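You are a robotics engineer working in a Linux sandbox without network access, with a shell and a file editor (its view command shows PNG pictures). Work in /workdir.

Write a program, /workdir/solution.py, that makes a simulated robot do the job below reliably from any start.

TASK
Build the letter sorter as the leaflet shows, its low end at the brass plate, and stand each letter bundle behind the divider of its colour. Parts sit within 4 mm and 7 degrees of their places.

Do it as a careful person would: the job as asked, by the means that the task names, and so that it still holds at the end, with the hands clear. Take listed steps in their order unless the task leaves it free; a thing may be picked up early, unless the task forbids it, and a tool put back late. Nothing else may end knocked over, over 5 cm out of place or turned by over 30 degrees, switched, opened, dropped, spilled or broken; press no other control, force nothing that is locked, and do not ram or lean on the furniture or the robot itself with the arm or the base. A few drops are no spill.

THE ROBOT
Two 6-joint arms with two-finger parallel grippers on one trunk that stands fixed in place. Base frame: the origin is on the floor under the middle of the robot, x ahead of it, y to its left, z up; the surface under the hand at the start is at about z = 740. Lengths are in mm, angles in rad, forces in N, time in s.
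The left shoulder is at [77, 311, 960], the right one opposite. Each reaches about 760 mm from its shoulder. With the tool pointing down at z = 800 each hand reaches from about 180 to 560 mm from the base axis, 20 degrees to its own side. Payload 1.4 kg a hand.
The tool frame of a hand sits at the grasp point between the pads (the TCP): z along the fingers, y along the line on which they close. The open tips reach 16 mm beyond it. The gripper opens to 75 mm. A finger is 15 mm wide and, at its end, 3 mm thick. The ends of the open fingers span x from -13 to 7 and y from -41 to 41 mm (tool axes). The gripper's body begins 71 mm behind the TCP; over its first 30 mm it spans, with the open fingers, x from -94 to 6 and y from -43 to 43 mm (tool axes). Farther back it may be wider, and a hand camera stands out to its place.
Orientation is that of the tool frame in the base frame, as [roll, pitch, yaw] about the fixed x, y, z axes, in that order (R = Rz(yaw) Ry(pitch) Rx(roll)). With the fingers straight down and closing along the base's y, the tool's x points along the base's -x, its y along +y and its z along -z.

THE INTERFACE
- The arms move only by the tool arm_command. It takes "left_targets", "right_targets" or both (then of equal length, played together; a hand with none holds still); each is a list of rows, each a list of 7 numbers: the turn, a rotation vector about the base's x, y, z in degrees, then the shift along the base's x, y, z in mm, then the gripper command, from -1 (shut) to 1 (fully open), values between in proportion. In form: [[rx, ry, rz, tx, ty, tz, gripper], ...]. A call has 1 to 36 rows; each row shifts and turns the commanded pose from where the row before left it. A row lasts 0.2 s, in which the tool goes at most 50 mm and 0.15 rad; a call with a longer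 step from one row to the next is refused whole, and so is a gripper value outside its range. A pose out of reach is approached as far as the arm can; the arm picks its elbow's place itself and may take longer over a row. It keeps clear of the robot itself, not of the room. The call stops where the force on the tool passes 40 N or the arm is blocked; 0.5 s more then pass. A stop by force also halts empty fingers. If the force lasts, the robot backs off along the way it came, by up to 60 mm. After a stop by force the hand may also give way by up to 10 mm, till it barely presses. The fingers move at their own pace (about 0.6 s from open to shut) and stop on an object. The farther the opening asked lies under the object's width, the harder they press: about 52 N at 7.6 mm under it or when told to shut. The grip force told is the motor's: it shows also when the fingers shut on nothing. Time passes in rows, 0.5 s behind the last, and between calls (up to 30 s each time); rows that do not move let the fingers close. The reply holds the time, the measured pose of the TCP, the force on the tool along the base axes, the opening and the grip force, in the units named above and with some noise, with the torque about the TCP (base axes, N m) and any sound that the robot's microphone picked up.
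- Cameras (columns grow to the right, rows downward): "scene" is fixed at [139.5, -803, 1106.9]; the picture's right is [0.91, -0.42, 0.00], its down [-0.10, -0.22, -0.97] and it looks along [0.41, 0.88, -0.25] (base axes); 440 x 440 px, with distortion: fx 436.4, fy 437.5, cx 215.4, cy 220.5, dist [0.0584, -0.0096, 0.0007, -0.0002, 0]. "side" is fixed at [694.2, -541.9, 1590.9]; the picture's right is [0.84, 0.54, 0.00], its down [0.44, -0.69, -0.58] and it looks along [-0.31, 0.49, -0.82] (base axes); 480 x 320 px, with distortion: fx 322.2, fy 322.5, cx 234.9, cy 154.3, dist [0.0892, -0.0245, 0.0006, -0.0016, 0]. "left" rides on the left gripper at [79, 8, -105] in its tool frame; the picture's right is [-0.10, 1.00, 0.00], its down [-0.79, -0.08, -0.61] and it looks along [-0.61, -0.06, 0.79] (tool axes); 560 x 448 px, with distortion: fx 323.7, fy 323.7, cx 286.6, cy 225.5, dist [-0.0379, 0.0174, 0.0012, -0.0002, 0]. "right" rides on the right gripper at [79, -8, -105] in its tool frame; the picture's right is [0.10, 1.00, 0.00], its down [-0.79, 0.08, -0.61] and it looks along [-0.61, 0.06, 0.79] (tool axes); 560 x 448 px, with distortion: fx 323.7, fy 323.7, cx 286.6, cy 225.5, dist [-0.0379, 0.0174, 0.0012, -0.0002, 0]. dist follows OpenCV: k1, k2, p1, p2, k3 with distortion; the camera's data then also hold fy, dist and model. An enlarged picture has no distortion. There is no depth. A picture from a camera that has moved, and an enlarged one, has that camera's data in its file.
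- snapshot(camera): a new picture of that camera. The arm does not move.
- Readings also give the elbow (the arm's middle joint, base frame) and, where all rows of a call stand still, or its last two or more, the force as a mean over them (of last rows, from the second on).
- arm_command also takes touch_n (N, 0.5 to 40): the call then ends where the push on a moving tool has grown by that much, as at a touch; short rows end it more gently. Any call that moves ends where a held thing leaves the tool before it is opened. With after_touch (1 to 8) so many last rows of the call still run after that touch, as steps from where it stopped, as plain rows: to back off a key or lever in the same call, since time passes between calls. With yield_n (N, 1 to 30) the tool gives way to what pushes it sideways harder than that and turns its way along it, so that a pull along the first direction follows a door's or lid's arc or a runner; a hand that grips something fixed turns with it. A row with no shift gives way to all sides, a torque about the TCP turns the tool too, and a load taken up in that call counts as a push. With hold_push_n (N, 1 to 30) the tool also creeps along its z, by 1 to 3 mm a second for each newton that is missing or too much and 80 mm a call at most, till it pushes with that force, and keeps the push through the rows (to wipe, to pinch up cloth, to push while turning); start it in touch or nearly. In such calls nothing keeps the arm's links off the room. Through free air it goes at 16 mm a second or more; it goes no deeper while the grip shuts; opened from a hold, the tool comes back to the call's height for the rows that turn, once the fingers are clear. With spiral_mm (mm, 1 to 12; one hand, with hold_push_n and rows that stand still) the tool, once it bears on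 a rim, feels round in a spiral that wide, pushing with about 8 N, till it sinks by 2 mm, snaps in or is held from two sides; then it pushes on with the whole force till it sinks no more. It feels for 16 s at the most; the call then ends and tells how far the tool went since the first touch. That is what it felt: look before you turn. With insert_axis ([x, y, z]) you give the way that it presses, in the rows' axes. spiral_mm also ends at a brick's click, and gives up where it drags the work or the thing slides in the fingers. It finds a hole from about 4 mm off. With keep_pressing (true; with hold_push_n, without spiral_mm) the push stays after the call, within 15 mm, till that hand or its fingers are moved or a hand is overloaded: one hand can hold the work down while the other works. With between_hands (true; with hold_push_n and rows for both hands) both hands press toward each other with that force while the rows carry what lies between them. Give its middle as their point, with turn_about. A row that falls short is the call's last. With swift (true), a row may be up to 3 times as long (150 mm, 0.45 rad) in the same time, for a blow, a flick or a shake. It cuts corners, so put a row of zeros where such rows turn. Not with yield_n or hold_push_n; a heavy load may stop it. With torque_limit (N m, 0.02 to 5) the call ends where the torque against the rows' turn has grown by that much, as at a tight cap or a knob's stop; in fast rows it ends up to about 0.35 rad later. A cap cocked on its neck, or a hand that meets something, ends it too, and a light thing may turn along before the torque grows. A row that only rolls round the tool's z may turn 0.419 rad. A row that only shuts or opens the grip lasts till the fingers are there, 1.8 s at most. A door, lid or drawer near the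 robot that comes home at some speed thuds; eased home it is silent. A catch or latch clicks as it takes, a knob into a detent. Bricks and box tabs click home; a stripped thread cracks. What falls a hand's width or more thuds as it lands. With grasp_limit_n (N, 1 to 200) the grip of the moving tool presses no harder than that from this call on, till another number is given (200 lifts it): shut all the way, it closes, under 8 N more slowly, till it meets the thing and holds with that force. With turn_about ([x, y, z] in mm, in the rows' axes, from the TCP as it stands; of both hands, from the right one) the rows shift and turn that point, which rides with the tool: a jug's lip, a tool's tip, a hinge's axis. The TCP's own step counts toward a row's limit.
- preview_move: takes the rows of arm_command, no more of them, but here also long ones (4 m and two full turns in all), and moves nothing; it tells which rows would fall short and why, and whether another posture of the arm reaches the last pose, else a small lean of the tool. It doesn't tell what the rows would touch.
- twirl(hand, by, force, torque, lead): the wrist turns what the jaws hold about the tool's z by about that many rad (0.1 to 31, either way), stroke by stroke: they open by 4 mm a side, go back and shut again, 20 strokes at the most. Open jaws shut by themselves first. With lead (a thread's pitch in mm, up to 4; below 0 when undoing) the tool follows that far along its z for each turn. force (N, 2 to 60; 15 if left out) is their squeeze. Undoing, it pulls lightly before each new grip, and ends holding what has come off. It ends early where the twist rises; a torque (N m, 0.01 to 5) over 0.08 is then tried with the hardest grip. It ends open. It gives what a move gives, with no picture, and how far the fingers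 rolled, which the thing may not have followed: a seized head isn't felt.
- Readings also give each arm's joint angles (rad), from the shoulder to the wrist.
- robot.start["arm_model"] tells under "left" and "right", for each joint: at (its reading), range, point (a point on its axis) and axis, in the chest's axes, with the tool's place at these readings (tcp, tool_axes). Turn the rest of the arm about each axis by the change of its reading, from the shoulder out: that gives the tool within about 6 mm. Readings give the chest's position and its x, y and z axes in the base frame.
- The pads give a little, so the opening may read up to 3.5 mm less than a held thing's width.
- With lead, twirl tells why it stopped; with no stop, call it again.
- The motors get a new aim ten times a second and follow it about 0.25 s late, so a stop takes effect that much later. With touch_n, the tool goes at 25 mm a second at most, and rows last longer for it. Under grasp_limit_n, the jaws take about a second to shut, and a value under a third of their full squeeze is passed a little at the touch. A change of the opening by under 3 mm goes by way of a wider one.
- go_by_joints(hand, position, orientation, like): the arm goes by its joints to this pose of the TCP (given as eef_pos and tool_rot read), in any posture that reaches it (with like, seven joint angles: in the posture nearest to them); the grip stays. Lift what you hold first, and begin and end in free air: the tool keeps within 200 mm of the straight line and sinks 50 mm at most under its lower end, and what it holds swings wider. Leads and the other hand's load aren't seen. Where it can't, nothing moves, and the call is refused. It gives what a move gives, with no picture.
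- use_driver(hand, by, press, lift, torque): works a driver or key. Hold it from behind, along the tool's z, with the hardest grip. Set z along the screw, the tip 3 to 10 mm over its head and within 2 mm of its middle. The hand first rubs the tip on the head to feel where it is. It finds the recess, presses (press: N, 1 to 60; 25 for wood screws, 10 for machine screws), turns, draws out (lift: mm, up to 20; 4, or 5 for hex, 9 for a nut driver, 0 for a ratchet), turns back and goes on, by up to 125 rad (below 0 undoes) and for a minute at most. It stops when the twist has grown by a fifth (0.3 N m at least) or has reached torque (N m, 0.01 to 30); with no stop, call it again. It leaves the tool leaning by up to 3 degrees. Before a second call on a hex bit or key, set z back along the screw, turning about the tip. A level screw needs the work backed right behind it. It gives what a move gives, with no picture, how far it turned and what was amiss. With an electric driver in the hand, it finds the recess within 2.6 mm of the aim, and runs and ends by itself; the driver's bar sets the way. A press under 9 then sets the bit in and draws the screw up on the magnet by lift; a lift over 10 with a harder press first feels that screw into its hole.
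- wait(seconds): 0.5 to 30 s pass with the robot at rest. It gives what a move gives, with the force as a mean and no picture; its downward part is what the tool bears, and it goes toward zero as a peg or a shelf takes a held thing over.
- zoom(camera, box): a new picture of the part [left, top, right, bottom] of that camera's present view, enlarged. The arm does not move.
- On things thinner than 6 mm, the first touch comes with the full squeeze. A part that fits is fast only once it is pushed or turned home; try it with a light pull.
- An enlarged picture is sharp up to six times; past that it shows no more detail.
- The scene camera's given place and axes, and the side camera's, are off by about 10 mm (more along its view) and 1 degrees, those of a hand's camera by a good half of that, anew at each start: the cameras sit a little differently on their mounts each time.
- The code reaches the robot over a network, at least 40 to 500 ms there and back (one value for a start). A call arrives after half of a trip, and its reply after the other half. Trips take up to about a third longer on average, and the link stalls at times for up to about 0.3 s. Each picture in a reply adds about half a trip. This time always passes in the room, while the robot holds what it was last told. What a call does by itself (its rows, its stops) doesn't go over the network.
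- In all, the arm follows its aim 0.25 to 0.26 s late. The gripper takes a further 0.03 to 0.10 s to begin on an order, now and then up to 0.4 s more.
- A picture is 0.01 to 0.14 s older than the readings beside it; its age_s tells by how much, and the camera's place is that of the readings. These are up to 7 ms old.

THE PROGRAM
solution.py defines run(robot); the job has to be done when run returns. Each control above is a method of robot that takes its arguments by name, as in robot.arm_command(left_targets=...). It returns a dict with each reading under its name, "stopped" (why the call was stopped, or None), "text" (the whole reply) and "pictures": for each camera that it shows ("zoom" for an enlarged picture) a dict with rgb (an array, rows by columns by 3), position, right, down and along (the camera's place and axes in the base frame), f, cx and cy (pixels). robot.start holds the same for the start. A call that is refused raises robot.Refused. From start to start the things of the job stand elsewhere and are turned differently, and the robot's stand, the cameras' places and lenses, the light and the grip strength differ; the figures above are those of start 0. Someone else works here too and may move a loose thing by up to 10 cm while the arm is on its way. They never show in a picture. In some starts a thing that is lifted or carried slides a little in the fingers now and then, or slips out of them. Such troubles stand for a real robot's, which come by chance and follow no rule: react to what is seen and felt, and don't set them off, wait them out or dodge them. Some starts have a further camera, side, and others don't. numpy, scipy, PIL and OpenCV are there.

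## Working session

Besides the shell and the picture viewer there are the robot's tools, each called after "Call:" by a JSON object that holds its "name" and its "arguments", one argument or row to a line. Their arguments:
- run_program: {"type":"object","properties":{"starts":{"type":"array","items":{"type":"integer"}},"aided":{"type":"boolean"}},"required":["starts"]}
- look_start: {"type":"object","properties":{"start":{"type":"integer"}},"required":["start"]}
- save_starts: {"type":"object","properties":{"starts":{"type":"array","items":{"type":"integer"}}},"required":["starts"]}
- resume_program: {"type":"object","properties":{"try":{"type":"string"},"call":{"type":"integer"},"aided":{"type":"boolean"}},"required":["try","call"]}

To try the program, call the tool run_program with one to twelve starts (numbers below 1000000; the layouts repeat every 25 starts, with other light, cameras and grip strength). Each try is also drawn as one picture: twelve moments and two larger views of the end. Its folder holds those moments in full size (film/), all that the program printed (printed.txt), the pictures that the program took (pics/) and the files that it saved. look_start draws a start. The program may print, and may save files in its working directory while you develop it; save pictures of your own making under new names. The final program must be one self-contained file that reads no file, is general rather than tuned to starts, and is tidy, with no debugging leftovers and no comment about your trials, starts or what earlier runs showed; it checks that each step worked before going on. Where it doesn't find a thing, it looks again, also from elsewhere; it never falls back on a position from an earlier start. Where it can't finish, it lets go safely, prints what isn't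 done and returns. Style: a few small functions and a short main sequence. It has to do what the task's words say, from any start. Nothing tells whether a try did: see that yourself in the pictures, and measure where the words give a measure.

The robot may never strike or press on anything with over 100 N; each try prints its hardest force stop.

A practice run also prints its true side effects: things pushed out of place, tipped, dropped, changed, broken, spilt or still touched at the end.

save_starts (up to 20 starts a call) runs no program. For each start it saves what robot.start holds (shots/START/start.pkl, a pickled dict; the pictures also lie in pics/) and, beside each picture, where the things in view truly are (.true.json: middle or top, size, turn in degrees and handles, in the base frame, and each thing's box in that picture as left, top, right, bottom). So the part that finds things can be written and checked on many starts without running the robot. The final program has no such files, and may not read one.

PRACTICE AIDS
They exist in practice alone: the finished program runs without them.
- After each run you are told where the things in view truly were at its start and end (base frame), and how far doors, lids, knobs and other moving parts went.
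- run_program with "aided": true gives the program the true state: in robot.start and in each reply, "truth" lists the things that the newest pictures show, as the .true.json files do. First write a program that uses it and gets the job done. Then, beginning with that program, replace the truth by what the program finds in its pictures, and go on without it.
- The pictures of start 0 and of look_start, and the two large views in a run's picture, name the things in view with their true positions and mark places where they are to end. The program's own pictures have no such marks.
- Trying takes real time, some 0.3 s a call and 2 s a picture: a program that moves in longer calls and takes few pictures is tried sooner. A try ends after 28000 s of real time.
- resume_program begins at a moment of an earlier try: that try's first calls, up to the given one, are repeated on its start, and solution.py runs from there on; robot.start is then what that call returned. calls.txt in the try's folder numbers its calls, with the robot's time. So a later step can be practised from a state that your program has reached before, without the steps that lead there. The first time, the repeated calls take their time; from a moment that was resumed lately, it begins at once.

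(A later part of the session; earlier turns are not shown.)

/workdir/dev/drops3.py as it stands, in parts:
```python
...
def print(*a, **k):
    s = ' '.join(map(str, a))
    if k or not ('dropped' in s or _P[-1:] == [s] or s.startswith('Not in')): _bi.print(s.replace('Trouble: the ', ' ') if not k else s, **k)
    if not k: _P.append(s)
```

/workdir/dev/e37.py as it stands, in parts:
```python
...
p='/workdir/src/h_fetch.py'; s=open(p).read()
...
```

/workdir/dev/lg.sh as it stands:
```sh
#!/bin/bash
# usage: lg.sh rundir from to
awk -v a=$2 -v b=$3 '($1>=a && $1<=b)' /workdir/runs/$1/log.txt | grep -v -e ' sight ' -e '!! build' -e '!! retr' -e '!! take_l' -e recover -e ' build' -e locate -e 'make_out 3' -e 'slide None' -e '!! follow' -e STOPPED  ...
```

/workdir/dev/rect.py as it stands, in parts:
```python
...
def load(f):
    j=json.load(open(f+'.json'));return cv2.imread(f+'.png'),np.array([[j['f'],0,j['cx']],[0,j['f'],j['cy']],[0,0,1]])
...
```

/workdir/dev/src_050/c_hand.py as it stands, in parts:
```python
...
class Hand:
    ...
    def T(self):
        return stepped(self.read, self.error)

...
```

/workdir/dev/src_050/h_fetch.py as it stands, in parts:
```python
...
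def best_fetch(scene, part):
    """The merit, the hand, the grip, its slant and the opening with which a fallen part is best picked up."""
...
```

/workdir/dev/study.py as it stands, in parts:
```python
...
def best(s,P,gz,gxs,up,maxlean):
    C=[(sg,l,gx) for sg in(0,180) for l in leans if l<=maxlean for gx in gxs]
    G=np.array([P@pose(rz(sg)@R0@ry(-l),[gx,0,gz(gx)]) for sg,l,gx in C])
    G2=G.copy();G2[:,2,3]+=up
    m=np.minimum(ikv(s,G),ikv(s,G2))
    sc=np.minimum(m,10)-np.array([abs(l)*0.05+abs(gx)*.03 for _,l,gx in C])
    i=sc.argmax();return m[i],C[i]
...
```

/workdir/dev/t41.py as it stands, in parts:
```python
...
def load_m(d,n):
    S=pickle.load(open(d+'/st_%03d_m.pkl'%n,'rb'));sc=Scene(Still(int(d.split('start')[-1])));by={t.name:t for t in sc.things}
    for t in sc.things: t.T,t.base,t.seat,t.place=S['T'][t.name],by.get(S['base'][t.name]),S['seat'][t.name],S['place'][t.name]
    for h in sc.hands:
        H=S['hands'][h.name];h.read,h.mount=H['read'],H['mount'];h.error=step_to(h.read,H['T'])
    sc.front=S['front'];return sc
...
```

Call:
{"name": "run_program", "arguments": {
  "starts": [3,7,8,10,14,15,17,19,22,23],
  "aided": true
}}

```text
start 3: the program ran to its end; ended at 1101 s after 554 calls; force stops 0; side effects: none; picture: runs/051_start3/film.png
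truly, at the start (base frame, mm): sorter plinth middle [468.0, -5.0, 752.0], turned -178.0 degrees; stepped rail middle [567.0, 322.0, 797.0], turned -67.0 degrees; stepped rail middle [601.0, 336.0, 797.0], turned -67.0 degrees; green divider middle [499.0, 293.0, 794.0], turned -67.0 degrees; yellow divider middle [397.0, 249.0, 794.0], turned -67.0 degrees; red divider middle [533.0, 307.0, 794.0], turned -67.0 degrees; blue divider middle [431.0, 264.0, 794.0], turned -67.0 degrees; black divider middle [465.0, 278.0, 794.0], turned -67.0 degrees; green letter bundle middle [536.0, -259.0, 793.0], turned -82.0 degrees; yellow letter bundle middle [421.0, -274.0, 793.0], turned -82.0 degrees; red letter bundle middle [594.0, -251.0, 793.0], turned -82.0 degrees; blue letter bundle middle [479.0, -266.0, 793.0], turned -82.0 degrees; letter holder middle [508.0, -262.0, 753.0], turned -82.0 degrees; board holder middle [499.0, 293.0, 751.0], turned -67.0 degrees
truly, at the end (base frame, mm): sorter plinth middle [379.0, -5.0, 752.0], turned -177.0 degrees; stepped rail middle [329.0, -8.0, 799.0], turned -87.0 degrees; stepped rail middle [429.0, -3.0, 799.0], turned -87.0 degrees; green divider middle [374.0, 74.0, 812.0], turned -177.0 degrees; yellow divider middle [377.0, 34.0, 826.0], turned 3.0 degrees; red divider middle [378.0, -6.0, 840.0], turned -177.0 degrees; blue divider middle [381.0, -46.0, 854.0], turned 3.0 degrees; black divider middle [383.0, -87.0, 868.0], turned 3.0 degrees; green letter bundle middle [374.0, 56.0, 851.0], turned 3.0 degrees; yellow letter bundle middle [376.0, 13.0, 865.0], turned -177.0 degrees; red letter bundle middle [379.0, -24.0, 879.0], turned 3.0 degrees; blue letter bundle middle [380.0, -64.0, 893.0], turned 3.0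 degrees; board holder middle [501.0, 292.0, 751.0], turned -66.0 degrees; letter holder middle [512.0, -260.0, 753.0], turned -81.0 degrees
 red divider has not gone in.
PD 268 yellow divider 5
PD 341 red bundle 6
PD 393 blue bundle 7
PD 436 green bundle 4
PD 503 yellow bundle 3
The sorter is built and filled.
calls 554 t 1101.0 cpu 201

start 7: the program ran to its end; ended at 1143 s after 584 calls; force stops 0; side effects: none; picture: runs/051_start7/film.png
truly, at the start (base frame, mm): sorter plinth middle [504.0, -29.0, 752.0], turned -95.0 degrees; stepped rail middle [526.0, 211.0, 797.0], turned -88.0 degrees; stepped rail middle [563.0, 212.0, 797.0], turned -88.0 degrees; green divider middle [452.0, 209.0, 794.0], turned -88.0 degrees; yellow divider middle [341.0, 206.0, 794.0], turned -88.0 degrees; red divider middle [489.0, 210.0, 794.0], turned -88.0 degrees; blue divider middle [378.0, 207.0, 794.0], turned -88.0 degrees; black divider middle [415.0, 208.0, 794.0], turned -88.0 degrees; green letter bundle middle [568.0, -279.0, 793.0], turned -104.0 degrees; yellow letter bundle middle [455.0, -252.0, 793.0], turned -104.0 degrees; red letter bundle middle [624.0, -293.0, 793.0], turned -104.0 degrees; blue letter bundle middle [512.0, -265.0, 793.0], turned -104.0 degrees; board holder middle [452.0, 209.0, 751.0], turned -88.0 degrees; letter holder middle [540.0, -272.0, 753.0], turned -104.0 degrees
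truly, at the end (base frame, mm): sorter plinth middle [405.0, -18.0, 752.0], turned -96.0 degrees; stepped rail middle [400.0, -68.0, 799.0], turned -6.0 degrees; stepped rail middle [411.0, 32.0, 799.0], turned -6.0 degrees; green divider middle [325.0, -9.0, 812.0], turned 84.0 degrees; yellow divider middle [365.0, -14.0, 826.0], turned 84.0 degrees; red divider middle [405.0, -18.0, 840.0], turned -96.0 degrees; blue divider middle [445.0, -22.0, 854.0], turned -96.0 degrees; black divider middle [487.0, -27.0, 868.0], turned -96.0 degrees; green letter bundle middle [347.0, -12.0, 851.0], turned -97.0 degrees; yellow letter bundle middle [386.0, -17.0, 865.0], turned -97.0 degrees; red letter bundle middle [425.0, -20.0, 879.0], turned -96.0 degrees; blue letter bundle middle [466.0, -25.0, 893.0], turned -96.0 degrees; board holder middle [452.0, 209.0, 751.0], turned -89.0 degrees; letter holder middle [542.0, -273.0, 753.0], turned -104.0 degrees
PD 82 second rail 2
PD 125 black divider 1
PD 176 blue divider 7
PD 219 red divider 1
PD 268 green divider 5
PD 314 yellow divider 2
PD 377 red bundle 7
PD 425 blue bundle 7
PD 474 green bundle 2
PD 542 yellow bundle 5
The sorter is built and filled.
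calls 584 t 1142.5 cpu 198

start 8: the program ran to its end; ended at 1033 s after 561 calls; force stops 0; side effects: none; picture: runs/051_start8/film.png
truly, at the start (base frame, mm): sorter plinth middle [482.0, 7.0, 752.0], turned -89.0 degrees; stepped rail middle [540.0, 235.0, 797.0], turned -102.0 degrees; stepped rail middle [576.0, 227.0, 797.0], turned -102.0 degrees; green divider middle [468.0, 250.0, 794.0], turned -102.0 degrees; yellow divider middle [359.0, 274.0, 794.0], turned -102.0 degrees; red divider middle [504.0, 243.0, 794.0], turned -102.0 degrees; blue divider middle [395.0, 266.0, 794.0], turned -102.0 degrees; black divider middle [431.0, 258.0, 794.0], turned -102.0 degrees; green letter bundle middle [560.0, -229.0, 793.0], turned -73.0 degrees; yellow letter bundle middle [449.0, -263.0, 793.0], turned -73.0 degrees; red letter bundle middle [616.0, -213.0, 793.0], turned -73.0 degrees; blue letter bundle middle [505.0, -246.0, 793.0], turned -73.0 degrees; letter holder middle [533.0, -238.0, 753.0], turned -73.0 degrees; board holder middle [468.0, 250.0, 751.0], turned -102.0 degrees
truly, at the end (base frame, mm): sorter plinth middle [406.0, -5.0, 752.0], turned -78.0 degrees; stepped rail middle [416.0, -54.0, 799.0], turned 12.0 degrees; stepped rail middle [396.0, 44.0, 799.0], turned 12.0 degrees; green divider middle [328.0, -21.0, 812.0], turned -78.0 degrees; yellow divider middle [367.0, -13.0, 826.0], turned -78.0 degrees; red divider middle [406.0, -5.0, 840.0], turned -78.0 degrees; blue divider middle [445.0, 4.0, 854.0], turned -78.0 degrees; black divider middle [486.0, 13.0, 868.0], turned -78.0 degrees; green letter bundle middle [348.0, -16.0, 851.0], turned 102.0 degrees; yellow letter bundle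 middle [384.0, -9.0, 865.0], turned 102.0 degrees; red letter bundle middle [424.0, 1.0, 879.0], turned 102.0 degrees; blue letter bundle middle [464.0, 7.0, 893.0], turned -78.0 degrees; board holder middle [445.0, 255.0, 751.0], turned -102.0 degrees; letter holder middle [543.0, -238.0, 753.0], turned -74.0 degrees
PD 271 red bundle 5
PD 320 blue bundle 5
 blue bundle lies where it cannot be gripped.
 blue bundle is not held so that it can go in.
PD 449 green bundle 6
PD 519 yellow bundle 7
The sorter is built and filled.
calls 561 t 1033.0 cpu 178

start 10: the program ran to its end; ended at 775 s after 428 calls; force stops 0; side effects: none; picture: runs/051_start10/film.png
truly, at the start (base frame, mm): sorter plinth middle [451.0, 5.0, 752.0], turned -113.0 degrees; stepped rail middle [488.0, 265.0, 797.0], turned -106.0 degrees; stepped rail middle [524.0, 254.0, 797.0], turned -106.0 degrees; green divider middle [417.0, 285.0, 794.0], turned -106.0 degrees; yellow divider middle [311.0, 316.0, 794.0], turned -106.0 degrees; red divider middle [453.0, 275.0, 794.0], turned -106.0 degrees; blue divider middle [346.0, 305.0, 794.0], turned -106.0 degrees; black divider middle [382.0, 295.0, 794.0], turned -106.0 degrees; green letter bundle middle [467.0, -289.0, 793.0], turned -111.0 degrees; yellow letter bundle middle [359.0, -248.0, 793.0], turned -111.0 degrees; red letter bundle middle [522.0, -309.0, 793.0], turned -111.0 degrees; blue letter bundle middle [413.0, -268.0, 793.0], turned -111.0 degrees; board holder middle [417.0, 285.0, 751.0], turned -106.0 degrees; letter holder middle [440.0, -279.0, 753.0], turned -111.0 degrees
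truly, at the end (base frame, mm): sorter plinth middle [371.0, -16.0, 752.0], turned -102.0 degrees; stepped rail middle [360.0, -65.0, 799.0], turned -12.0 degrees; stepped rail middle [382.0, 33.0, 799.0], turned -12.0 degrees; green divider middle [293.0, 1.0, 812.0], turned -102.0 degrees; yellow divider middle [332.0, -7.0, 826.0], turned -102.0 degrees; red divider middle [371.0, -16.0, 840.0], turned -102.0 degrees; blue divider middle [410.0, -24.0, 854.0], turned -102.0 degrees; black divider middle [449.0, -33.0, 868.0], turned -102.0 degrees; green letter bundle middle [311.0, -3.0, 851.0], turned 78.0 degrees; yellow letter bundle middle [351.0, -11.0, 865.0], turned -102.0 degrees; red letter bundle middle [392.0, -22.0, 879.0], turned -102.0 degrees; blue letter bundle middle [431.0, -29.0, 893.0], turned -102.0 degrees; board holder middle [417.0, 285.0, 751.0], turned -106.0 degrees; letter holder middle [440.0, -279.0, 753.0], turned -111.0 degrees
PD 240 red bundle 3
PD 286 blue bundle 7
PD 340 green bundle 1
PD 387 yellow bundle 2
The sorter is built and filled.
calls 428 t 775.2 cpu 128

start 14: the program ran to its end; ended at 1536 s after 769 calls; force stops 0; side effects: none; picture: runs/051_start14/film.png
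truly, at the start (base frame, mm): sorter plinth middle [472.0, 1.0, 752.0], turned -98.0 degrees; stepped rail middle [584.0, 239.0, 797.0], turned -105.0 degrees; stepped rail middle [620.0, 230.0, 797.0], turned -105.0 degrees; green divider middle [512.0, 258.0, 794.0], turned -105.0 degrees; yellow divider middle [405.0, 287.0, 794.0], turned -105.0 degrees; red divider middle [548.0, 249.0, 794.0], turned -105.0 degrees; blue divider middle [441.0, 277.0, 794.0], turned -105.0 degrees; black divider middle [477.0, 268.0, 794.0], turned -105.0 degrees; green letter bundle middle [503.0, -246.0, 793.0], turned -79.0 degrees; yellow letter bundle middle [389.0, -268.0, 793.0], turned -79.0 degrees; red letter bundle middle [559.0, -234.0, 793.0], turned -79.0 degrees; blue letter bundle middle [446.0, -257.0, 793.0], turned -79.0 degrees; board holder middle [512.0, 258.0, 751.0], turned -105.0 degrees; letter holder middle [474.0, -251.0, 753.0], turned -79.0 degrees
truly, at the end (base frame, mm): sorter plinth middle [400.0, -2.0, 752.0], turned -97.0 degrees; stepped rail middle [395.0, -52.0, 799.0], turned -7.0 degrees; stepped rail middle [407.0, 48.0, 799.0], turned -7.0 degrees; green divider middle [321.0, 7.0, 812.0], turned 83.0 degrees; yellow divider middle [361.0, 3.0, 826.0], turned -97.0 degrees; red divider middle [401.0, -1.0, 840.0], turned -97.0 degrees; blue divider middle [440.0, -6.0, 854.0], turned -97.0 degrees; black divider middle [480.0, -12.0, 868.0], turned 83.0 degrees; green letter bundle middle [339.0, 5.0, 851.0], turned 83.0 degrees; yellow letter bundle middle [381.0, 1.0, 865.0], turned -97.0 degrees; red letter bundle middle [421.0, -4.0, 879.0], turned -97.0 degrees; blue letter bundle middle [460.0, -9.0, 893.0], turned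 83.0 degrees; letter holder middle [474.0, -251.0, 753.0], turned -79.0 degrees; board holder middle [517.0, 250.0, 751.0], turned -106.0 degrees
PD 70 first rail 1
PD 115 second rail 5
 second rail lies where it cannot be gripped.
PD 274 black divider 1
PD 319 blue divider 3
PD 367 red divider 3
PD 443 green divider 7
 green divider has not gone in.
PD 534 yellow divider 3
PD 584 red bundle 2
PD 632 blue bundle 1
PD 678 green bundle 3
PD 725 yellow bundle 1
The sorter is built and filled.
calls 769 t 1536.0 cpu 343

start 15: the program ran to its end; ended at 966 s after 500 calls; force stops 0; side effects: none; picture: runs/051_start15/film.png
truly, at the start (base frame, mm): sorter plinth middle [532.0, -91.0, 752.0], turned -86.0 degrees; stepped rail middle [566.0, 176.0, 797.0], turned -98.0 degrees; stepped rail middle [603.0, 171.0, 797.0], turned -98.0 degrees; green divider middle [493.0, 186.0, 794.0], turned -98.0 degrees; yellow divider middle [383.0, 201.0, 794.0], turned -98.0 degrees; red divider middle [530.0, 181.0, 794.0], turned -98.0 degrees; blue divider middle [420.0, 196.0, 794.0], turned -98.0 degrees; black divider middle [456.0, 191.0, 794.0], turned -98.0 degrees; green letter bundle middle [555.0, -331.0, 793.0], turned -102.0 degrees; yellow letter bundle middle [441.0, -306.0, 793.0], turned -102.0 degrees; red letter bundle middle [611.0, -343.0, 793.0], turned -102.0 degrees; blue letter bundle middle [498.0, -319.0, 793.0], turned -102.0 degrees; letter holder middle [526.0, -325.0, 753.0], turned -102.0 degrees; board holder middle [493.0, 186.0, 751.0], turned -98.0 degrees
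truly, at the end (base frame, mm): sorter plinth middle [392.0, -49.0, 752.0], turned -96.0 degrees; stepped rail middle [387.0, -98.0, 799.0], turned -6.0 degrees; stepped rail middle [399.0, 1.0, 799.0], turned -6.0 degrees; green divider middle [313.0, -40.0, 812.0], turned -96.0 degrees; yellow divider middle [353.0, -44.0, 826.0], turned -96.0 degrees; red divider middle [393.0, -48.0, 840.0], turned -96.0 degrees; blue divider middle [432.0, -53.0, 854.0], turned -96.0 degrees; black divider middle [472.0, -57.0, 868.0], turned -96.0 degrees; green letter bundle middle [332.0, -42.0, 851.0], turned 84.0 degrees; yellow letter bundle middle [373.0, -47.0, 865.0], turned -96.0 degrees; red letter bundle middle [412.0, -50.0, 879.0], turned 84.0 degrees; blue letter bundle middle [451.0, -55.0, 893.0], turned -96.0 degrees; letter holder middle [527.0, -329.0, 753.0], turned -103.0 degrees; board holder middle [505.0, 179.0, 751.0], turned -100.0 degrees
PD 299 red bundle 4
PD 348 blue bundle 2
PD 396 green bundle 5
PD 459 yellow bundle 1
The sorter is built and filled.
calls 500 t 966.2 cpu 140

start 17: the program ran to its end; ended at 1509 s after 734 calls; force stops 0; side effects: none; picture: runs/051_start17/film.png
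truly, at the start (base frame, mm): sorter plinth middle [523.0, -67.0, 752.0], turned -86.0 degrees; stepped rail middle [565.0, 181.0, 797.0], turned -88.0 degrees; stepped rail middle [602.0, 182.0, 797.0], turned -88.0 degrees; green divider middle [491.0, 178.0, 794.0], turned -88.0 degrees; yellow divider middle [380.0, 175.0, 794.0], turned -88.0 degrees; red divider middle [528.0, 180.0, 794.0], turned -88.0 degrees; blue divider middle [417.0, 176.0, 794.0], turned -88.0 degrees; black divider middle [454.0, 177.0, 794.0], turned -88.0 degrees; green letter bundle middle [530.0, -282.0, 793.0], turned -82.0 degrees; yellow letter bundle middle [416.0, -299.0, 793.0], turned -82.0 degrees; red letter bundle middle [588.0, -274.0, 793.0], turned -82.0 degrees; blue letter bundle middle [473.0, -290.0, 793.0], turned -82.0 degrees; letter holder middle [502.0, -286.0, 753.0], turned -82.0 degrees; board holder middle [491.0, 178.0, 751.0], turned -88.0 degrees
truly, at the end (base frame, mm): sorter plinth middle [407.0, -44.0, 752.0], turned -97.0 degrees; stepped rail middle [402.0, -94.0, 799.0], turned -7.0 degrees; stepped rail middle [413.0, 5.0, 799.0], turned -7.0 degrees; green divider middle [328.0, -35.0, 812.0], turned 83.0 degrees; yellow divider middle [368.0, -40.0, 826.0], turned -96.0 degrees; red divider middle [408.0, -45.0, 840.0], turned -97.0 degrees; blue divider middle [447.0, -49.0, 854.0], turned -97.0 degrees; black divider middle [487.0, -54.0, 868.0], turned -97.0 degrees; green letter bundle middle [481.0, -286.0, 794.0], turned -82.0 degrees; yellow letter bundle middle [373.0, -298.0, 793.0], turned -81.0 degrees; red letter bundle middle [523.0, -280.0, 794.0], turned -82.0 degrees; blue letter bundle middle [431.0, -293.0, 793.0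], turned -82.0 degrees; letter holder middle [459.0, -289.0, 753.0], turned -82.0 degrees; board holder middle [492.0, 178.0, 751.0], turned -91.0 degrees
 left arm has come to the end of its reach.
PD 78 first rail 3
 left arm has come to the end of its reach.
PD 145 second rail 3
PD 188 black divider 4
 left arm has come to the end of its reach.
PD 338 blue divider 6
PD 409 red divider 5
PD 452 green divider 7
 green divider is not where it should be.
PD 578 yellow divider 1
PD 644 red bundle 5
 red bundle lies where it cannot be gripped.
Giving up: the red bundle lies where it cannot be gripped.
calls 734 t 1509.4 cpu 357

start 19: the program ran to its end; ended at 1018 s after 532 calls; force stops 0; side effects: none; picture: runs/051_start19/film.png
truly, at the start (base frame, mm): sorter plinth middle [404.0, -119.0, 752.0], turned -76.0 degrees; stepped rail middle [543.0, 176.0, 797.0], turned -95.0 degrees; stepped rail middle [580.0, 173.0, 797.0], turned -95.0 degrees; green divider middle [469.0, 183.0, 794.0], turned -95.0 degrees; yellow divider middle [358.0, 192.0, 794.0], turned -95.0 degrees; red divider middle [506.0, 179.0, 794.0], turned -95.0 degrees; blue divider middle [395.0, 189.0, 794.0], turned -95.0 degrees; black divider middle [432.0, 186.0, 794.0], turned -95.0 degrees; green letter bundle middle [446.0, -354.0, 793.0], turned -86.0 degrees; yellow letter bundle middle [330.0, -362.0, 793.0], turned -86.0 degrees; red letter bundle middle [504.0, -351.0, 793.0], turned -86.0 degrees; blue letter bundle middle [388.0, -358.0, 793.0], turned -86.0 degrees; letter holder middle [417.0, -356.0, 753.0], turned -86.0 degrees; board holder middle [469.0, 183.0, 751.0], turned -95.0 degrees; sorter leaflet middle [718.0, -198.0, 873.0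], turned -87.0 degrees
truly, at the end (base frame, mm): sorter plinth middle [359.0, -77.0, 752.0], turned -97.0 degrees; stepped rail middle [354.0, -126.0, 799.0], turned -7.0 degrees; stepped rail middle [366.0, -27.0, 799.0], turned -7.0 degrees; green divider middle [280.0, -67.0, 812.0], turned -97.0 degrees; yellow divider middle [320.0, -72.0, 826.0], turned 83.0 degrees; red divider middle [360.0, -76.0, 840.0], turned -97.0 degrees; blue divider middle [399.0, -82.0, 854.0], turned -97.0 degrees; black divider middle [441.0, -87.0, 868.0], turned -97.0 degrees; green letter bundle middle [299.0, -70.0, 851.0], turned 83.0 degrees; yellow letter bundle middle [340.0, -74.0, 865.0], turned -97.0 degrees; red letter bundle middle [381.0, -80.0, 879.0], turned -97.0 degrees; blue letter bundle middle [418.0, -85.0, 893.0], turned 83.0 degrees; letter holder middle [417.0, -356.0, 753.0], turned -86.0 degrees; board holder middle [449.0, 184.0, 751.0], turned -95.0 degrees
PD 248 yellow divider 6
 left arm has come to the end of its reach.
PD 348 red bundle 6
PD 391 blue bundle 1
PD 438 green bundle 1
PD 488 yellow bundle 5
The sorter is built and filled.
calls 532 t 1017.8 cpu 173

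start 22: the program ran to its end; ended at 1496 s after 718 calls; force stops 0; side effects: none; picture: runs/051_start22/film.png
truly, at the start (base frame, mm): sorter plinth middle [437.0, -21.0, 752.0], turned 1.0 degrees; stepped rail middle [536.0, 240.0, 797.0], turned -81.0 degrees; stepped rail middle [572.0, 246.0, 797.0], turned -81.0 degrees; green divider middle [463.0, 228.0, 794.0], turned -81.0 degrees; yellow divider middle [353.0, 211.0, 794.0], turned -81.0 degrees; red divider middle [499.0, 234.0, 794.0], turned -81.0 degrees; blue divider middle [390.0, 217.0, 794.0], turned -81.0 degrees; black divider middle [426.0, 222.0, 794.0], turned -81.0 degrees; green letter bundle middle [471.0, -292.0, 793.0], turned -99.0 degrees; yellow letter bundle middle [356.0, -273.0, 793.0], turned -99.0 degrees; red letter bundle middle [528.0, -301.0, 793.0], turned -99.0 degrees; blue letter bundle middle [413.0, -282.0, 793.0], turned -99.0 degrees; letter holder middle [442.0, -287.0, 753.0], turned -99.0 degrees; board holder middle [463.0, 228.0, 751.0], turned -81.0 degrees
truly, at the end (base frame, mm): sorter plinth middle [417.0, -22.0, 752.0], turned -9.0 degrees; stepped rail middle [466.0, -30.0, 799.0], turned 81.0 degrees; stepped rail middle [368.0, -14.0, 799.0], turned 81.0 degrees; green divider middle [404.0, -101.0, 812.0], turned -9.0 degrees; yellow divider middle [411.0, -61.0, 826.0], turned -9.0 degrees; red divider middle [417.0, -22.0, 840.0], turned 171.0 degrees; blue divider middle [423.0, 18.0, 854.0], turned -9.0 degrees; black divider middle [430.0, 59.0, 868.0], turned -9.0 degrees; green letter bundle middle [407.0, -79.0, 851.0], turned -9.0 degrees; yellow letter bundle middle [413.0, -43.0, 865.0], turned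 171.0 degrees; red letter bundle middle [419.0, 0.0, 879.0], turned -9.0 degrees; blue letter bundle middle [427.0, 37.0, 893.0], turned 171.0 degrees; letter holder middle [442.0, -287.0, 753.0], turned -99.0 degrees; board holder middle [465.0, 238.0, 751.0], turned -78.0 degrees
 second rail has not stayed in its place.
PD 206 blue divider 6
PD 254 red divider 6
PD 345 green divider 1
DROP 365 [('green divider', array([413., 247., 832.]))] stopped in row 16 
 left hand was stopped in row 16 (left hand): the held thing left the tool.
 green divider has not gone in.
PD 453 yellow divider 3
PD 514 red bundle 1
PD 568 blue bundle 2
PD 623 green bundle 2
PD 674 yellow bundle 1
The sorter is built and filled.
calls 718 t 1496.0 cpu 302

start 23: the program ran to its end; ended at 1145 s after 587 calls; force stops 0; side effects: none; picture: runs/051_start23/film.png
truly, at the start (base frame, mm): sorter plinth middle [589.0, -65.0, 752.0], turned 82.0 degrees; stepped rail middle [604.0, 219.0, 797.0], turned -103.0 degrees; stepped rail middle [640.0, 211.0, 797.0], turned -103.0 degrees; green divider middle [532.0, 236.0, 794.0], turned -103.0 degrees; yellow divider middle [424.0, 261.0, 794.0], turned -103.0 degrees; red divider middle [568.0, 227.0, 794.0], turned -103.0 degrees; blue divider middle [460.0, 253.0, 794.0], turned -103.0 degrees; black divider middle [496.0, 244.0, 794.0], turned -103.0 degrees; green letter bundle middle [549.0, -320.0, 793.0], turned -89.0 degrees; yellow letter bundle middle [433.0, -322.0, 793.0], turned -89.0 degrees; red letter bundle middle [607.0, -319.0, 793.0], turned -89.0 degrees; blue letter bundle middle [491.0, -321.0, 793.0], turned -89.0 degrees; letter holder middle [520.0, -321.0, 753.0], turned -89.0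 degrees; board holder middle [532.0, 236.0, 751.0], turned -103.0 degrees
truly, at the end (base frame, mm): sorter plinth middle [449.0, -17.0, 752.0], turned 91.0 degrees; stepped rail middle [448.0, 33.0, 799.0], turned -179.0 degrees; stepped rail middle [450.0, -67.0, 799.0], turned -179.0 degrees; green divider middle [529.0, -16.0, 812.0], turned 91.0 degrees; yellow divider middle [489.0, -16.0, 826.0], turned 91.0 degrees; red divider middle [449.0, -17.0, 840.0], turned 91.0 degrees; blue divider middle [409.0, -18.0, 854.0], turned 91.0 degrees; black divider middle [369.0, -19.0, 868.0], turned 91.0 degrees; green letter bundle middle [510.0, -16.0, 851.0], turned -89.0 degrees; yellow letter bundle middle [469.0, -17.0, 865.0], turned 91.0 degrees; red letter bundle middle [430.0, -17.0, 879.0], turned 91.0 degrees; blue letter bundle middle [389.0, -19.0, 893.0], turned 91.0 degrees; letter holder middle [525.0, -320.0, 753.0], turned -90.0 degrees; board holder middle [508.0, 232.0, 751.0], turned -102.0 degrees
PD 432 green bundle 5
 letter holder is not where it was.
PD 540 yellow bundle 7
 letter holder is not where it was.
The sorter is built and filled.
calls 587 t 1145.1 cpu 158
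```

```bash
cd /workdir; dev/lg.sh 051_start17 640 680 | head -24; ls runs/051_start17 | grep -E "ov_65[0-9]_m|st_65[0-9]"
```

```text
640 1209    grip r 0 -> 21.6
640 1209   take width 21.6 off [0.1 0.4 0 0.2 -1.9 -0.4]
642 1211   put red bundle
644 1215    grip r 0 -> 0.0
644 1215    PRACTICE DROP red bundle
644 1215    !! put dropped
644 1215   retrieve
652 1231     make_out None mid [517.2 -304.7 791.9] y [7.8 0.7 6.3] z [-6.2 -0.6 7.8] true [523.0, -280.0, 794.0] tilt 40
652 1231    best_fetch -inf right at [-44 0 76] z [-3 0 -9] y [0 10 0] slant 0.0 open 40 world at [493.7 -262.8 816.2] z [6 4 -7] y [8 1 6] [-8 -35 31 -72]
652 1231    push_to_rim
652 1231     !! push_to_rim the red bundle lies where it cannot be gripped
652 1231   retrieve
660 1258     make_out None mid [523.7 -305.7 794.4] y [-7.6 -0.8 -6.4] z [-6.4 -0.7 7.7] true [523.0, -280.0, 794.0] tilt 40
660 1258    best_fetch -inf right at [-44 0 76] z [-3 0 -9] y [0 10 0] slant 0.0 open 40 world at [508.7 -351.6 818.2] z [6 -3 -7] y [-8 -1 -6] [8 -42 -18 93]
660 1258    push_to_rim
660 1258     !! push_to_rim the red bundle lies where it cannot be gripped
660 1258   retrieve
668 1285     make_out None mid [525.6 -303.8 793.5] y [7.7 0.7 6.4] z [-6.3 -0.7 7.7] true [523.0, -280.0, 794.0] tilt 40
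668 1285    best_fetch -inf right at [-44 0 76] z [-3 0 -9] y [0 10 0] slant 0.0 open 40 world at [501.6 -262.2 817.7] z [6 4 -7] y [8 1 6] [-8 -34 32 -72]
668 1285    push_to_rim
668 1285     !! push_to_rim the red bundle lies where it cannot be gripped
668 1285   retrieve
671 1301     lost 0.00 err [12.9 -21.4] -1.5
676 1310     make_out None mid [521.3 -306.4 794] y [7.6 0.8 6.4] z [-6.4 -0.7 7.7] true [523.0, -280.0, 794.0] tilt 40
ov_652_m0.jpg
ov_652_m1.jpg
ov_652_m2.jpg
st_652_M.pkl
st_652_m.pkl
st_655_s.pkl
st_656_s.pkl
```

View /workdir/runs/051_start17/film.png

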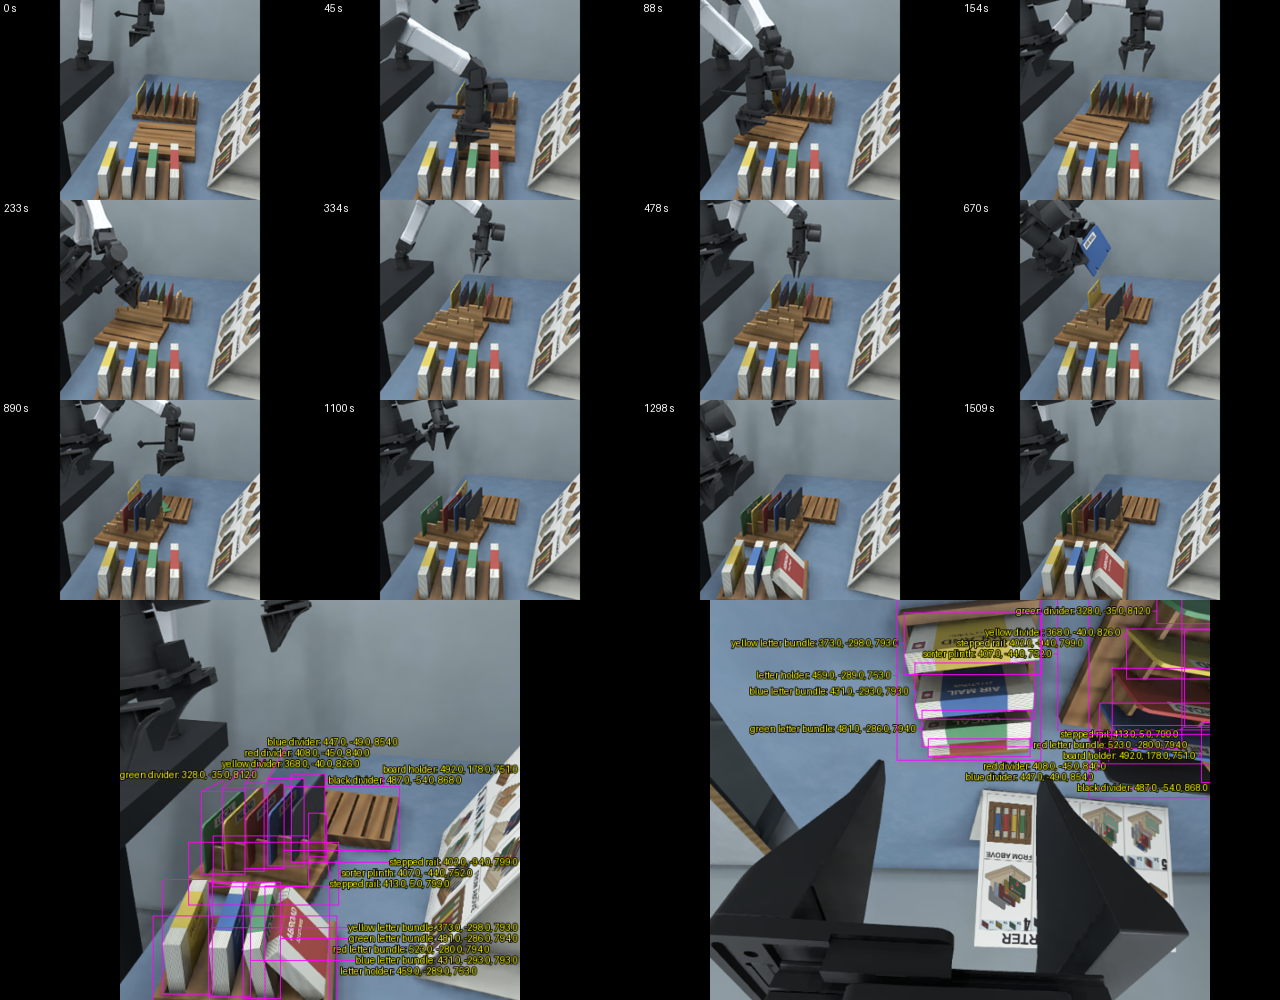

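```bash
cd /workdir; sed -n 1,30p src/a_geom.py; grep -n -B2 -A8 "^LEAFLET" src/a_geom.py; grep -n -A32 "^def hand_shape" src/a_geom.py; grep -n -A14 "^def bundle_shape" src/a_geom.py; ls runs | head -8; ls runs/001_start*/pics 2>/dev/null | head -20
```

```text
import re
from contextlib import suppress
from itertools import product, takewhile
from types import SimpleNamespace

import cv2
import numpy as np
from scipy.spatial.transform import Rotation

inv, norm = np.linalg.inv, np.linalg.norm
X, Y, Z = np.eye(3)
FLAT = np.array([0, 0, 1, 1, 1, 0])  # the part of a step that keeps a thing on the table


# ---------------------------------------------------------------- poses (4 x 4, mm and degrees)

def pose(place=(0, 0, 0), turn=(0, 0, 0)):
    T = np.eye(4)
    T[:3, :3] = Rotation.from_rotvec(turn, degrees=True).as_matrix()
    T[:3, 3] = place
    return T


def stepped(T, step):
    """T turned about its own origin by step[:3] and shifted by step[3:], both in the base's axes."""
    S = pose(turn=step[:3]) @ T
    S[..., :3, 3] = T[..., :3, 3] + step[3:]
    return S


78-BOARD_SLOTS, BOARD_KIT = np.arange(-3, 4) * 37, ['yellow', 'blue', 'black', 'green', 'red']  # the rails follow
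79-LETTER_SLOTS, LETTER_KIT = np.arange(-1.5, 2) * 58, ['yellow', 'blue', 'green', 'red']
80:LEAFLET = ['green', 'yellow', 'red', 'blue', 'black']  # the dividers, from the low end up
81-DIVIDER_ORDER, BUNDLE_ORDER = ['black', 'blue', 'red', 'green', 'yellow'], ['red', 'blue', 'green', 'yellow']
82-
83-
84-class Shape:
85-    """A solid as boxes (to hide or hit things), coloured spots (to find it) and edge samples (to fit it).
86-
87-    A spot is a point, its normal and its stuff. A sample is a point, a direction, the normals and the stuffs of its
88-    faces a and b, whether it shows between them, and its length. Seen from outside, a lies left of the direction.
198:def hand_shape(opening, bulky=False):
199-    """Fingers, body and wrist in the tool frame; if bulky, with the camera on its bracket and some room round the wrist."""
200-    shape = Shape()
201-    for sign in (-1, 1):
202-        for tip, root, back, thick in ((16, 7, -14, 3.6), (7, 0, -19, 5), (0, -14, -29, 8), (-14, -22, -35, 10.5),
203-                                       (-22, -30, -41, 13.5), (-30, -36, -46, 16), (-36, -58, -70, 25)):
204-            shape.box((back, sign * (opening / 2 - 1), root), (9, sign * (opening / 2 + thick), tip))
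205-    shape.box((-94, -50, -101), (6, 50, -58))
206-    shape.box((-78, -34, -275), (-10, 34, -101))
207-    if bulky:
208-        shape.box((10, -25, -125), (100, 25, -88))
209-        shape.box((-103, -59, -275), (15, 59, -150))
210-    return shape
211-
212-
213-def finger_outlines():
214-    """The outlines of the open fingers as their hand's camera sees them, in the tool frame."""
215-    shape, toward = Shape(), unit(X - Z)
216-    outline = np.array([(8, 57.5, -46.5), (8, 44.1, -14.5), (8, 41.5, .5), (8, 38.5, 14.5), (8, 37.5, 14.5),
217-                        (-5.5, 37.5, 14.5), (-21.1, 37.5, -5.5), (-34.6, 37.5, -26.5)])
218-    for line in (outline[::-1], outline * (1, -1, 1)):
219-        for p, q in zip(line, line[1:]):
220-            shape.edge(p, q, toward, -toward, 'finger')
221-    return shape
222-
223-
224-def first_hit(eye, points, solids):
225-    """The share of the way from the eye to each point at which one of the solids, a list of (shape, pose), is met."""
226-    first = np.full(len(points), np.inf)
227-    for shape, T in solids:
228-        start = apply(inv(T), eye)
229-        ray = apply(inv(T), points)[:, None] - start
230-        ray[abs(ray) < 1e-6] = 1e-6
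185:def bundle_shape(colour):
186-    shape = Shape()
187-    shape.prism([(-70, 0), (70, 0), (70, 90), (-70, 90)], 11, 'paper')
188-    shape.box((-70, -11, 0), (70, 11, 90), 'paper')
189-    shape.samples[abs(shape.samples[:, 0]) < BAND, 12:14] = STUFF.index(colour)
190-    shape.spots[abs(shape.spots[:, 0]) < BAND, 6] = STUFF.index(colour)
191-    for sign in (-1, 1):
192-        loop = [(sign * BAND, sign * y, z) for y, z in ((-11, 0), (-11, 90), (11, 90), (11, 0))]
193-        for i, out in enumerate((-sign * Y, Z, sign * Y)):
194-            shape.edge(loop[i], loop[i + 1], out, out, colour, 'paper')
195-    return shape
196-
197-
198-def hand_shape(opening, bulky=False):
199-    """Fingers, body and wrist in the tool frame; if bulky, with the camera on its bracket and some room round the wrist."""
003_start6
004_start10
005_start10
006_start10
007_start10
008_start17
009_start0
009_start1
```

```bash
cd /workdir; ls runs/003_start6 runs/003_start6/pics pics | head -50; ls dev/*.png; ls runs/004_start10/pics | head
```

```text
pics:

runs/003_start6:
calls.txt
film.png
printed.txt
solution.py
dev/a.png
dev/b.png
dev/m_scene0.png
dev/m_scene1.png
dev/m_side0.png
dev/m_side1.pngls: cannot access 'runs/003_start6/pics': No such file or directory
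ls: cannot access 'runs/004_start10/pics': No such file or directory
```

```bash
cd /workdir; ls runs/051_start19/pics | head -20; ls runs/051_start19/film | head -20; du -sh runs
```

```text
000_left.json
000_left.png
000_right.json
000_right.png
000_scene.json
000_scene.png
000_side.json
000_side.png
002_zoom.json
002_zoom.png
005_zoom.json
005_zoom.png
007_zoom.json
007_zoom.png
009_zoom.json
009_zoom.png
012_zoom.json
012_zoom.png
015_zoom.json
015_zoom.png
00_0s.png
01_43s.png
02_82s.png
03_113s.png
04_162s.png
05_231s.png
06_322s.png
07_461s.png
08_642s.png
09_757s.png
10_886s.png
11_1018s.png
9.9G	runs
```

```bash
cd /workdir; df -h . | tail -1; cat > /tmp/lf.py <<'EOF'
import glob,json,numpy as np,cv2
c=np.array([718,-198,873.]);best=[]
for f in glob.glob('runs/05[01]_start19/pics/*_zoom.json'):
    d=json.load(open(f));p=c-np.array(d['position']);z=p@d['along']
    if z<50: continue
    u=d['f']*(p@d['right'])/z+d['cx'];v=d['f']*(p@d['down'])/z+d['cy']
    best.append((np.hypot(u-280,v-224),f,u,v,z,d['f']))
best.sort();print(best[:3])
_,f,u,v,z,ff=best[0];d=json.load(open(f));im=cv2.imread(f.replace('json','png'))
# rectify on an upright plane through the leaflet
a=np.radians(-87);right=np.array([np.cos(a),np.sin(a),0]);up=np.array([.35,0,.94])
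g=np.mgrid[170:-170:-.5,-260:260:.5];P=c+g[0][...,None]*up+g[1][...,None]*right-np.array(d['position'])
z=P@d['along'];U=d['f']*(P@d['right'])/z+d['cx'];V=d['f']*(P@d['down'])/z+d['cy']
cv2.imwrite('dev/a.png',cv2.remap(im,U.astype('f4'),V.astype('f4'),cv2.INTER_CUBIC))
EOF
python3 /tmp/lf.py
```

```text
/dev/vda        252G   12G   70G  14% /
[(np.float64(16.738491485503967), 'runs/051_start19/pics/138_zoom.json', np.float64(288.77376189660896), np.float64(238.2547605869724), np.float64(464.39599), 315.2), (np.float64(20.90990577024174), 'runs/050_start19/pics/144_zoom.json', np.float64(283.9337501139152), np.float64(244.5365471625992), np.float64(468.55030000000005), 315.2), (np.float64(75.97747085770133), 'runs/051_start19/pics/340_zoom.json', np.float64(204.44699701576903), np.float64(232.01996371548157), np.float64(528.46781), 315.2)]
```

View /workdir/dev/a.png

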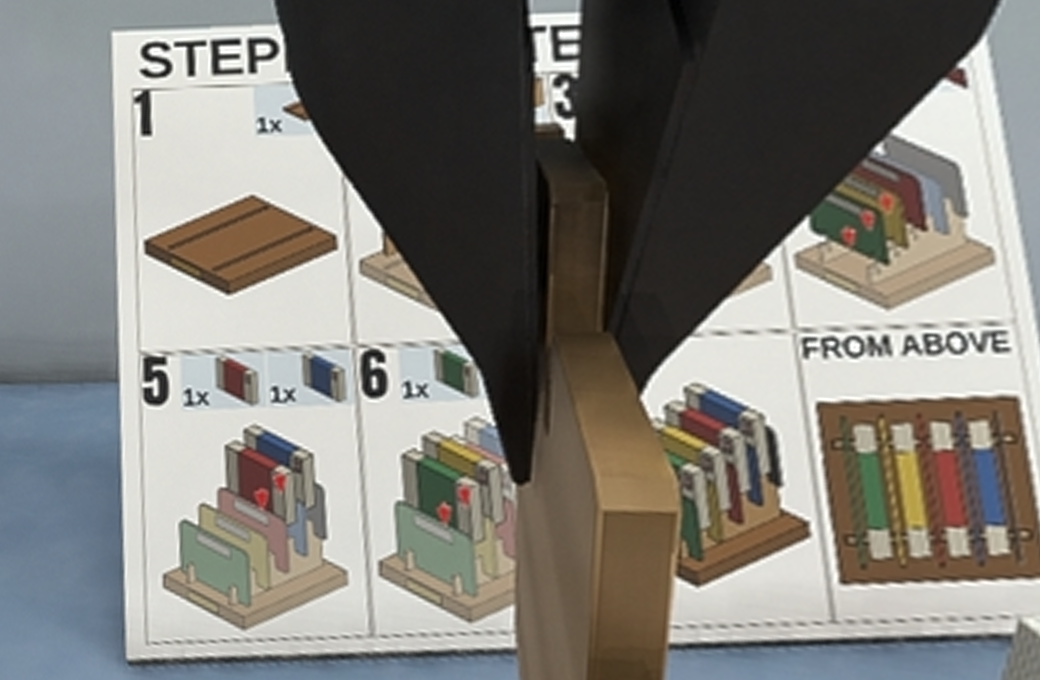

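```bash
cd /workdir; cat dev/t44.py; sed -n 1,25p dev/t41.py
```

```text
from t41 import *
for d,n,i in (('7',62,0),('14',198,3),('15',182,3),('17',513,7),('10',361,8),('8',None,9)):
    d='/workdir/runs/048_start'+d
    if n is None: n=int(sorted(glob.glob(d+'/st_*_m.pkl'))[-1].split('_')[-2])
    for tr in (1,2,3,6):
        sc=load_m(d,n);sc.troubles=tr;p=sc.parts[i];t0=time.time();r=best_fetch(sc,p);T=p.T@r[2]@r[3]
        o='%.0f %s %s z %s slant %.1f'%(r[0],r[1].name,r[2][:3,3].round(),T[:3,2],r[3][1,2])
        if r[0]==-np.inf:
            try: o='push %s'%pushing_poses(sc.hands[1],sc,p,way_to_rim(sc,p,sc.holders[1]))[0][:3,2:].T.ravel()
            except Trouble as e: o=e
        print(d[-2:],p.name,tr,o,'%.1fs'%(time.time()-t0))
sc=load_m('/workdir/runs/046_start157',94);sc.troubles=1;print(best_fetch(sc,sc.parts[1])[0])
from vt import *
def load_m(d,n):
    S=pickle.load(open(d+'/st_%03d_m.pkl'%n,'rb'));sc=Scene(Still(int(d.split('start')[-1])));by={t.name:t for t in sc.things}
    for t in sc.things: t.T,t.base,t.seat,t.place=S['T'][t.name],by.get(S['base'][t.name]),S['seat'][t.name],S['place'][t.name]
    for h in sc.hands:
        H=S['hands'][h.name];h.read,h.mount=H['read'],H['mount'];h.error=step_to(h.read,H['T'])
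    sc.front=S['front'];return sc
if __name__=='__main__':
  for n in (94,102):
    sc=load_m('/workdir/runs/046_start157',n);part=sc.parts[1]
    (grips, slants, cost), solids = loose_grips(part), solids_of(sc.things) + [sc.table()]
    tools, pinch = part.T @ grips @ slants, abs(grips[:, 1, 1]) < .5
    for i in np.nonzero(pinch)[0][:2]:
        h=sc.hands[0]
        print(tools[i][:3,3],tools[i][:3,2],tools[i][:3,0],spare_reach(h,tools[i],tools[i]@pose(-80*Z)),[h.reach(shifted(tools[i],u*Z)).round() for u in (0,40,80,120)],gap_on_the_way(tools[i]@pose(-13*Z),68,solids))
```

```bash
cd /workdir/dev; cat > t45.py <<'EOF'
from t41 import *
for d,n,i in (('048_start7',62,0),('051_start17',660,7),('051_start17',668,7)):
    for narrow in (0,6,10,13):
        sc=load_m('/workdir/runs/'+d,n);sc.troubles=4;p=sc.parts[i];p.wide-=narrow;t0=time.time();r=best_fetch(sc,p);T=p.T@r[2]@r[3]
        print(d,p.name,p.wide,'%.0f %s %s z %s slant %.1f'%(r[0],r[1].name,r[2][:3,3].round(),T[:3,2],r[3][1,2]),'%.1fs'%(time.time()-t0))
    print(p.T)
EOF
python3 t45.py; ls ../runs/048_start7 | grep ov_062
```

```text
048_start7 first rail 24 -inf left [-60.   0.  38.] z [ 0.39  0.01 -0.92] slant 0.0 0.8s
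048_start7 first rail 18 -43 left [-58.   0.  54.] z [ 0.02 -0.   -1.  ] slant 0.4 1.0s
048_start7 first rail 14 55 left [-58.   0.  54.] z [ 0.38 -0.33 -0.86] slant 0.0 0.9s
048_start7 first rail 11 61 left [-62.   0.  38.] z [ 0.29 -0.76 -0.59] slant 0.0 0.9s
[[  0.05   0.92  -0.39 558.62]
 [ -1.     0.04  -0.01 209.3 ]
 [  0.01   0.39   0.92 762.4 ]
 [  0.     0.     0.     1.  ]]
051_start17 red bundle 40 -inf right [-44.   0.  76.] z [ 0.63 -0.27 -0.72] slant 0.0 2.9s
051_start17 red bundle 34 -inf right [-44.   0.  76.] z [ 0.63 -0.27 -0.72] slant 0.0 2.8s
051_start17 red bundle 30 -inf right [-44.   0.  76.] z [ 0.63 -0.27 -0.72] slant 0.0 2.9s
051_start17 red bundle 27 -inf right [-44.   0.  76.] z [ 0.63 -0.27 -0.72] slant 0.0 2.9s
[[  -0.11   -0.76   -0.64  552.25]
 [   0.99   -0.08   -0.07 -302.57]
 [   0.     -0.64    0.77  759.75]
 [   0.      0.      0.      1.  ]]
051_start17 red bundle 40 -inf right [-44.   0.  76.] z [ 0.56  0.41 -0.72] slant 0.0 2.9s
051_start17 red bundle 34 -inf right [-44.   0.  76.] z [ 0.56  0.41 -0.72] slant 0.0 2.9s
051_start17 red bundle 30 -inf right [-44.   0.  76.] z [ 0.56  0.41 -0.72] slant 0.0 2.9s
051_start17 red bundle 27 -inf right [-44.   0.  76.] z [ 0.56  0.41 -0.72] slant 0.0 2.9s
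[[   0.1     0.77   -0.63  554.09]
 [  -0.99    0.07   -0.07 -300.73]
 [  -0.01    0.64    0.77  758.8 ]
 [   0.      0.      0.      1.  ]]
ov_062_m0.jpg
ov_062_m1.jpg
ov_062_m2.jpg
```

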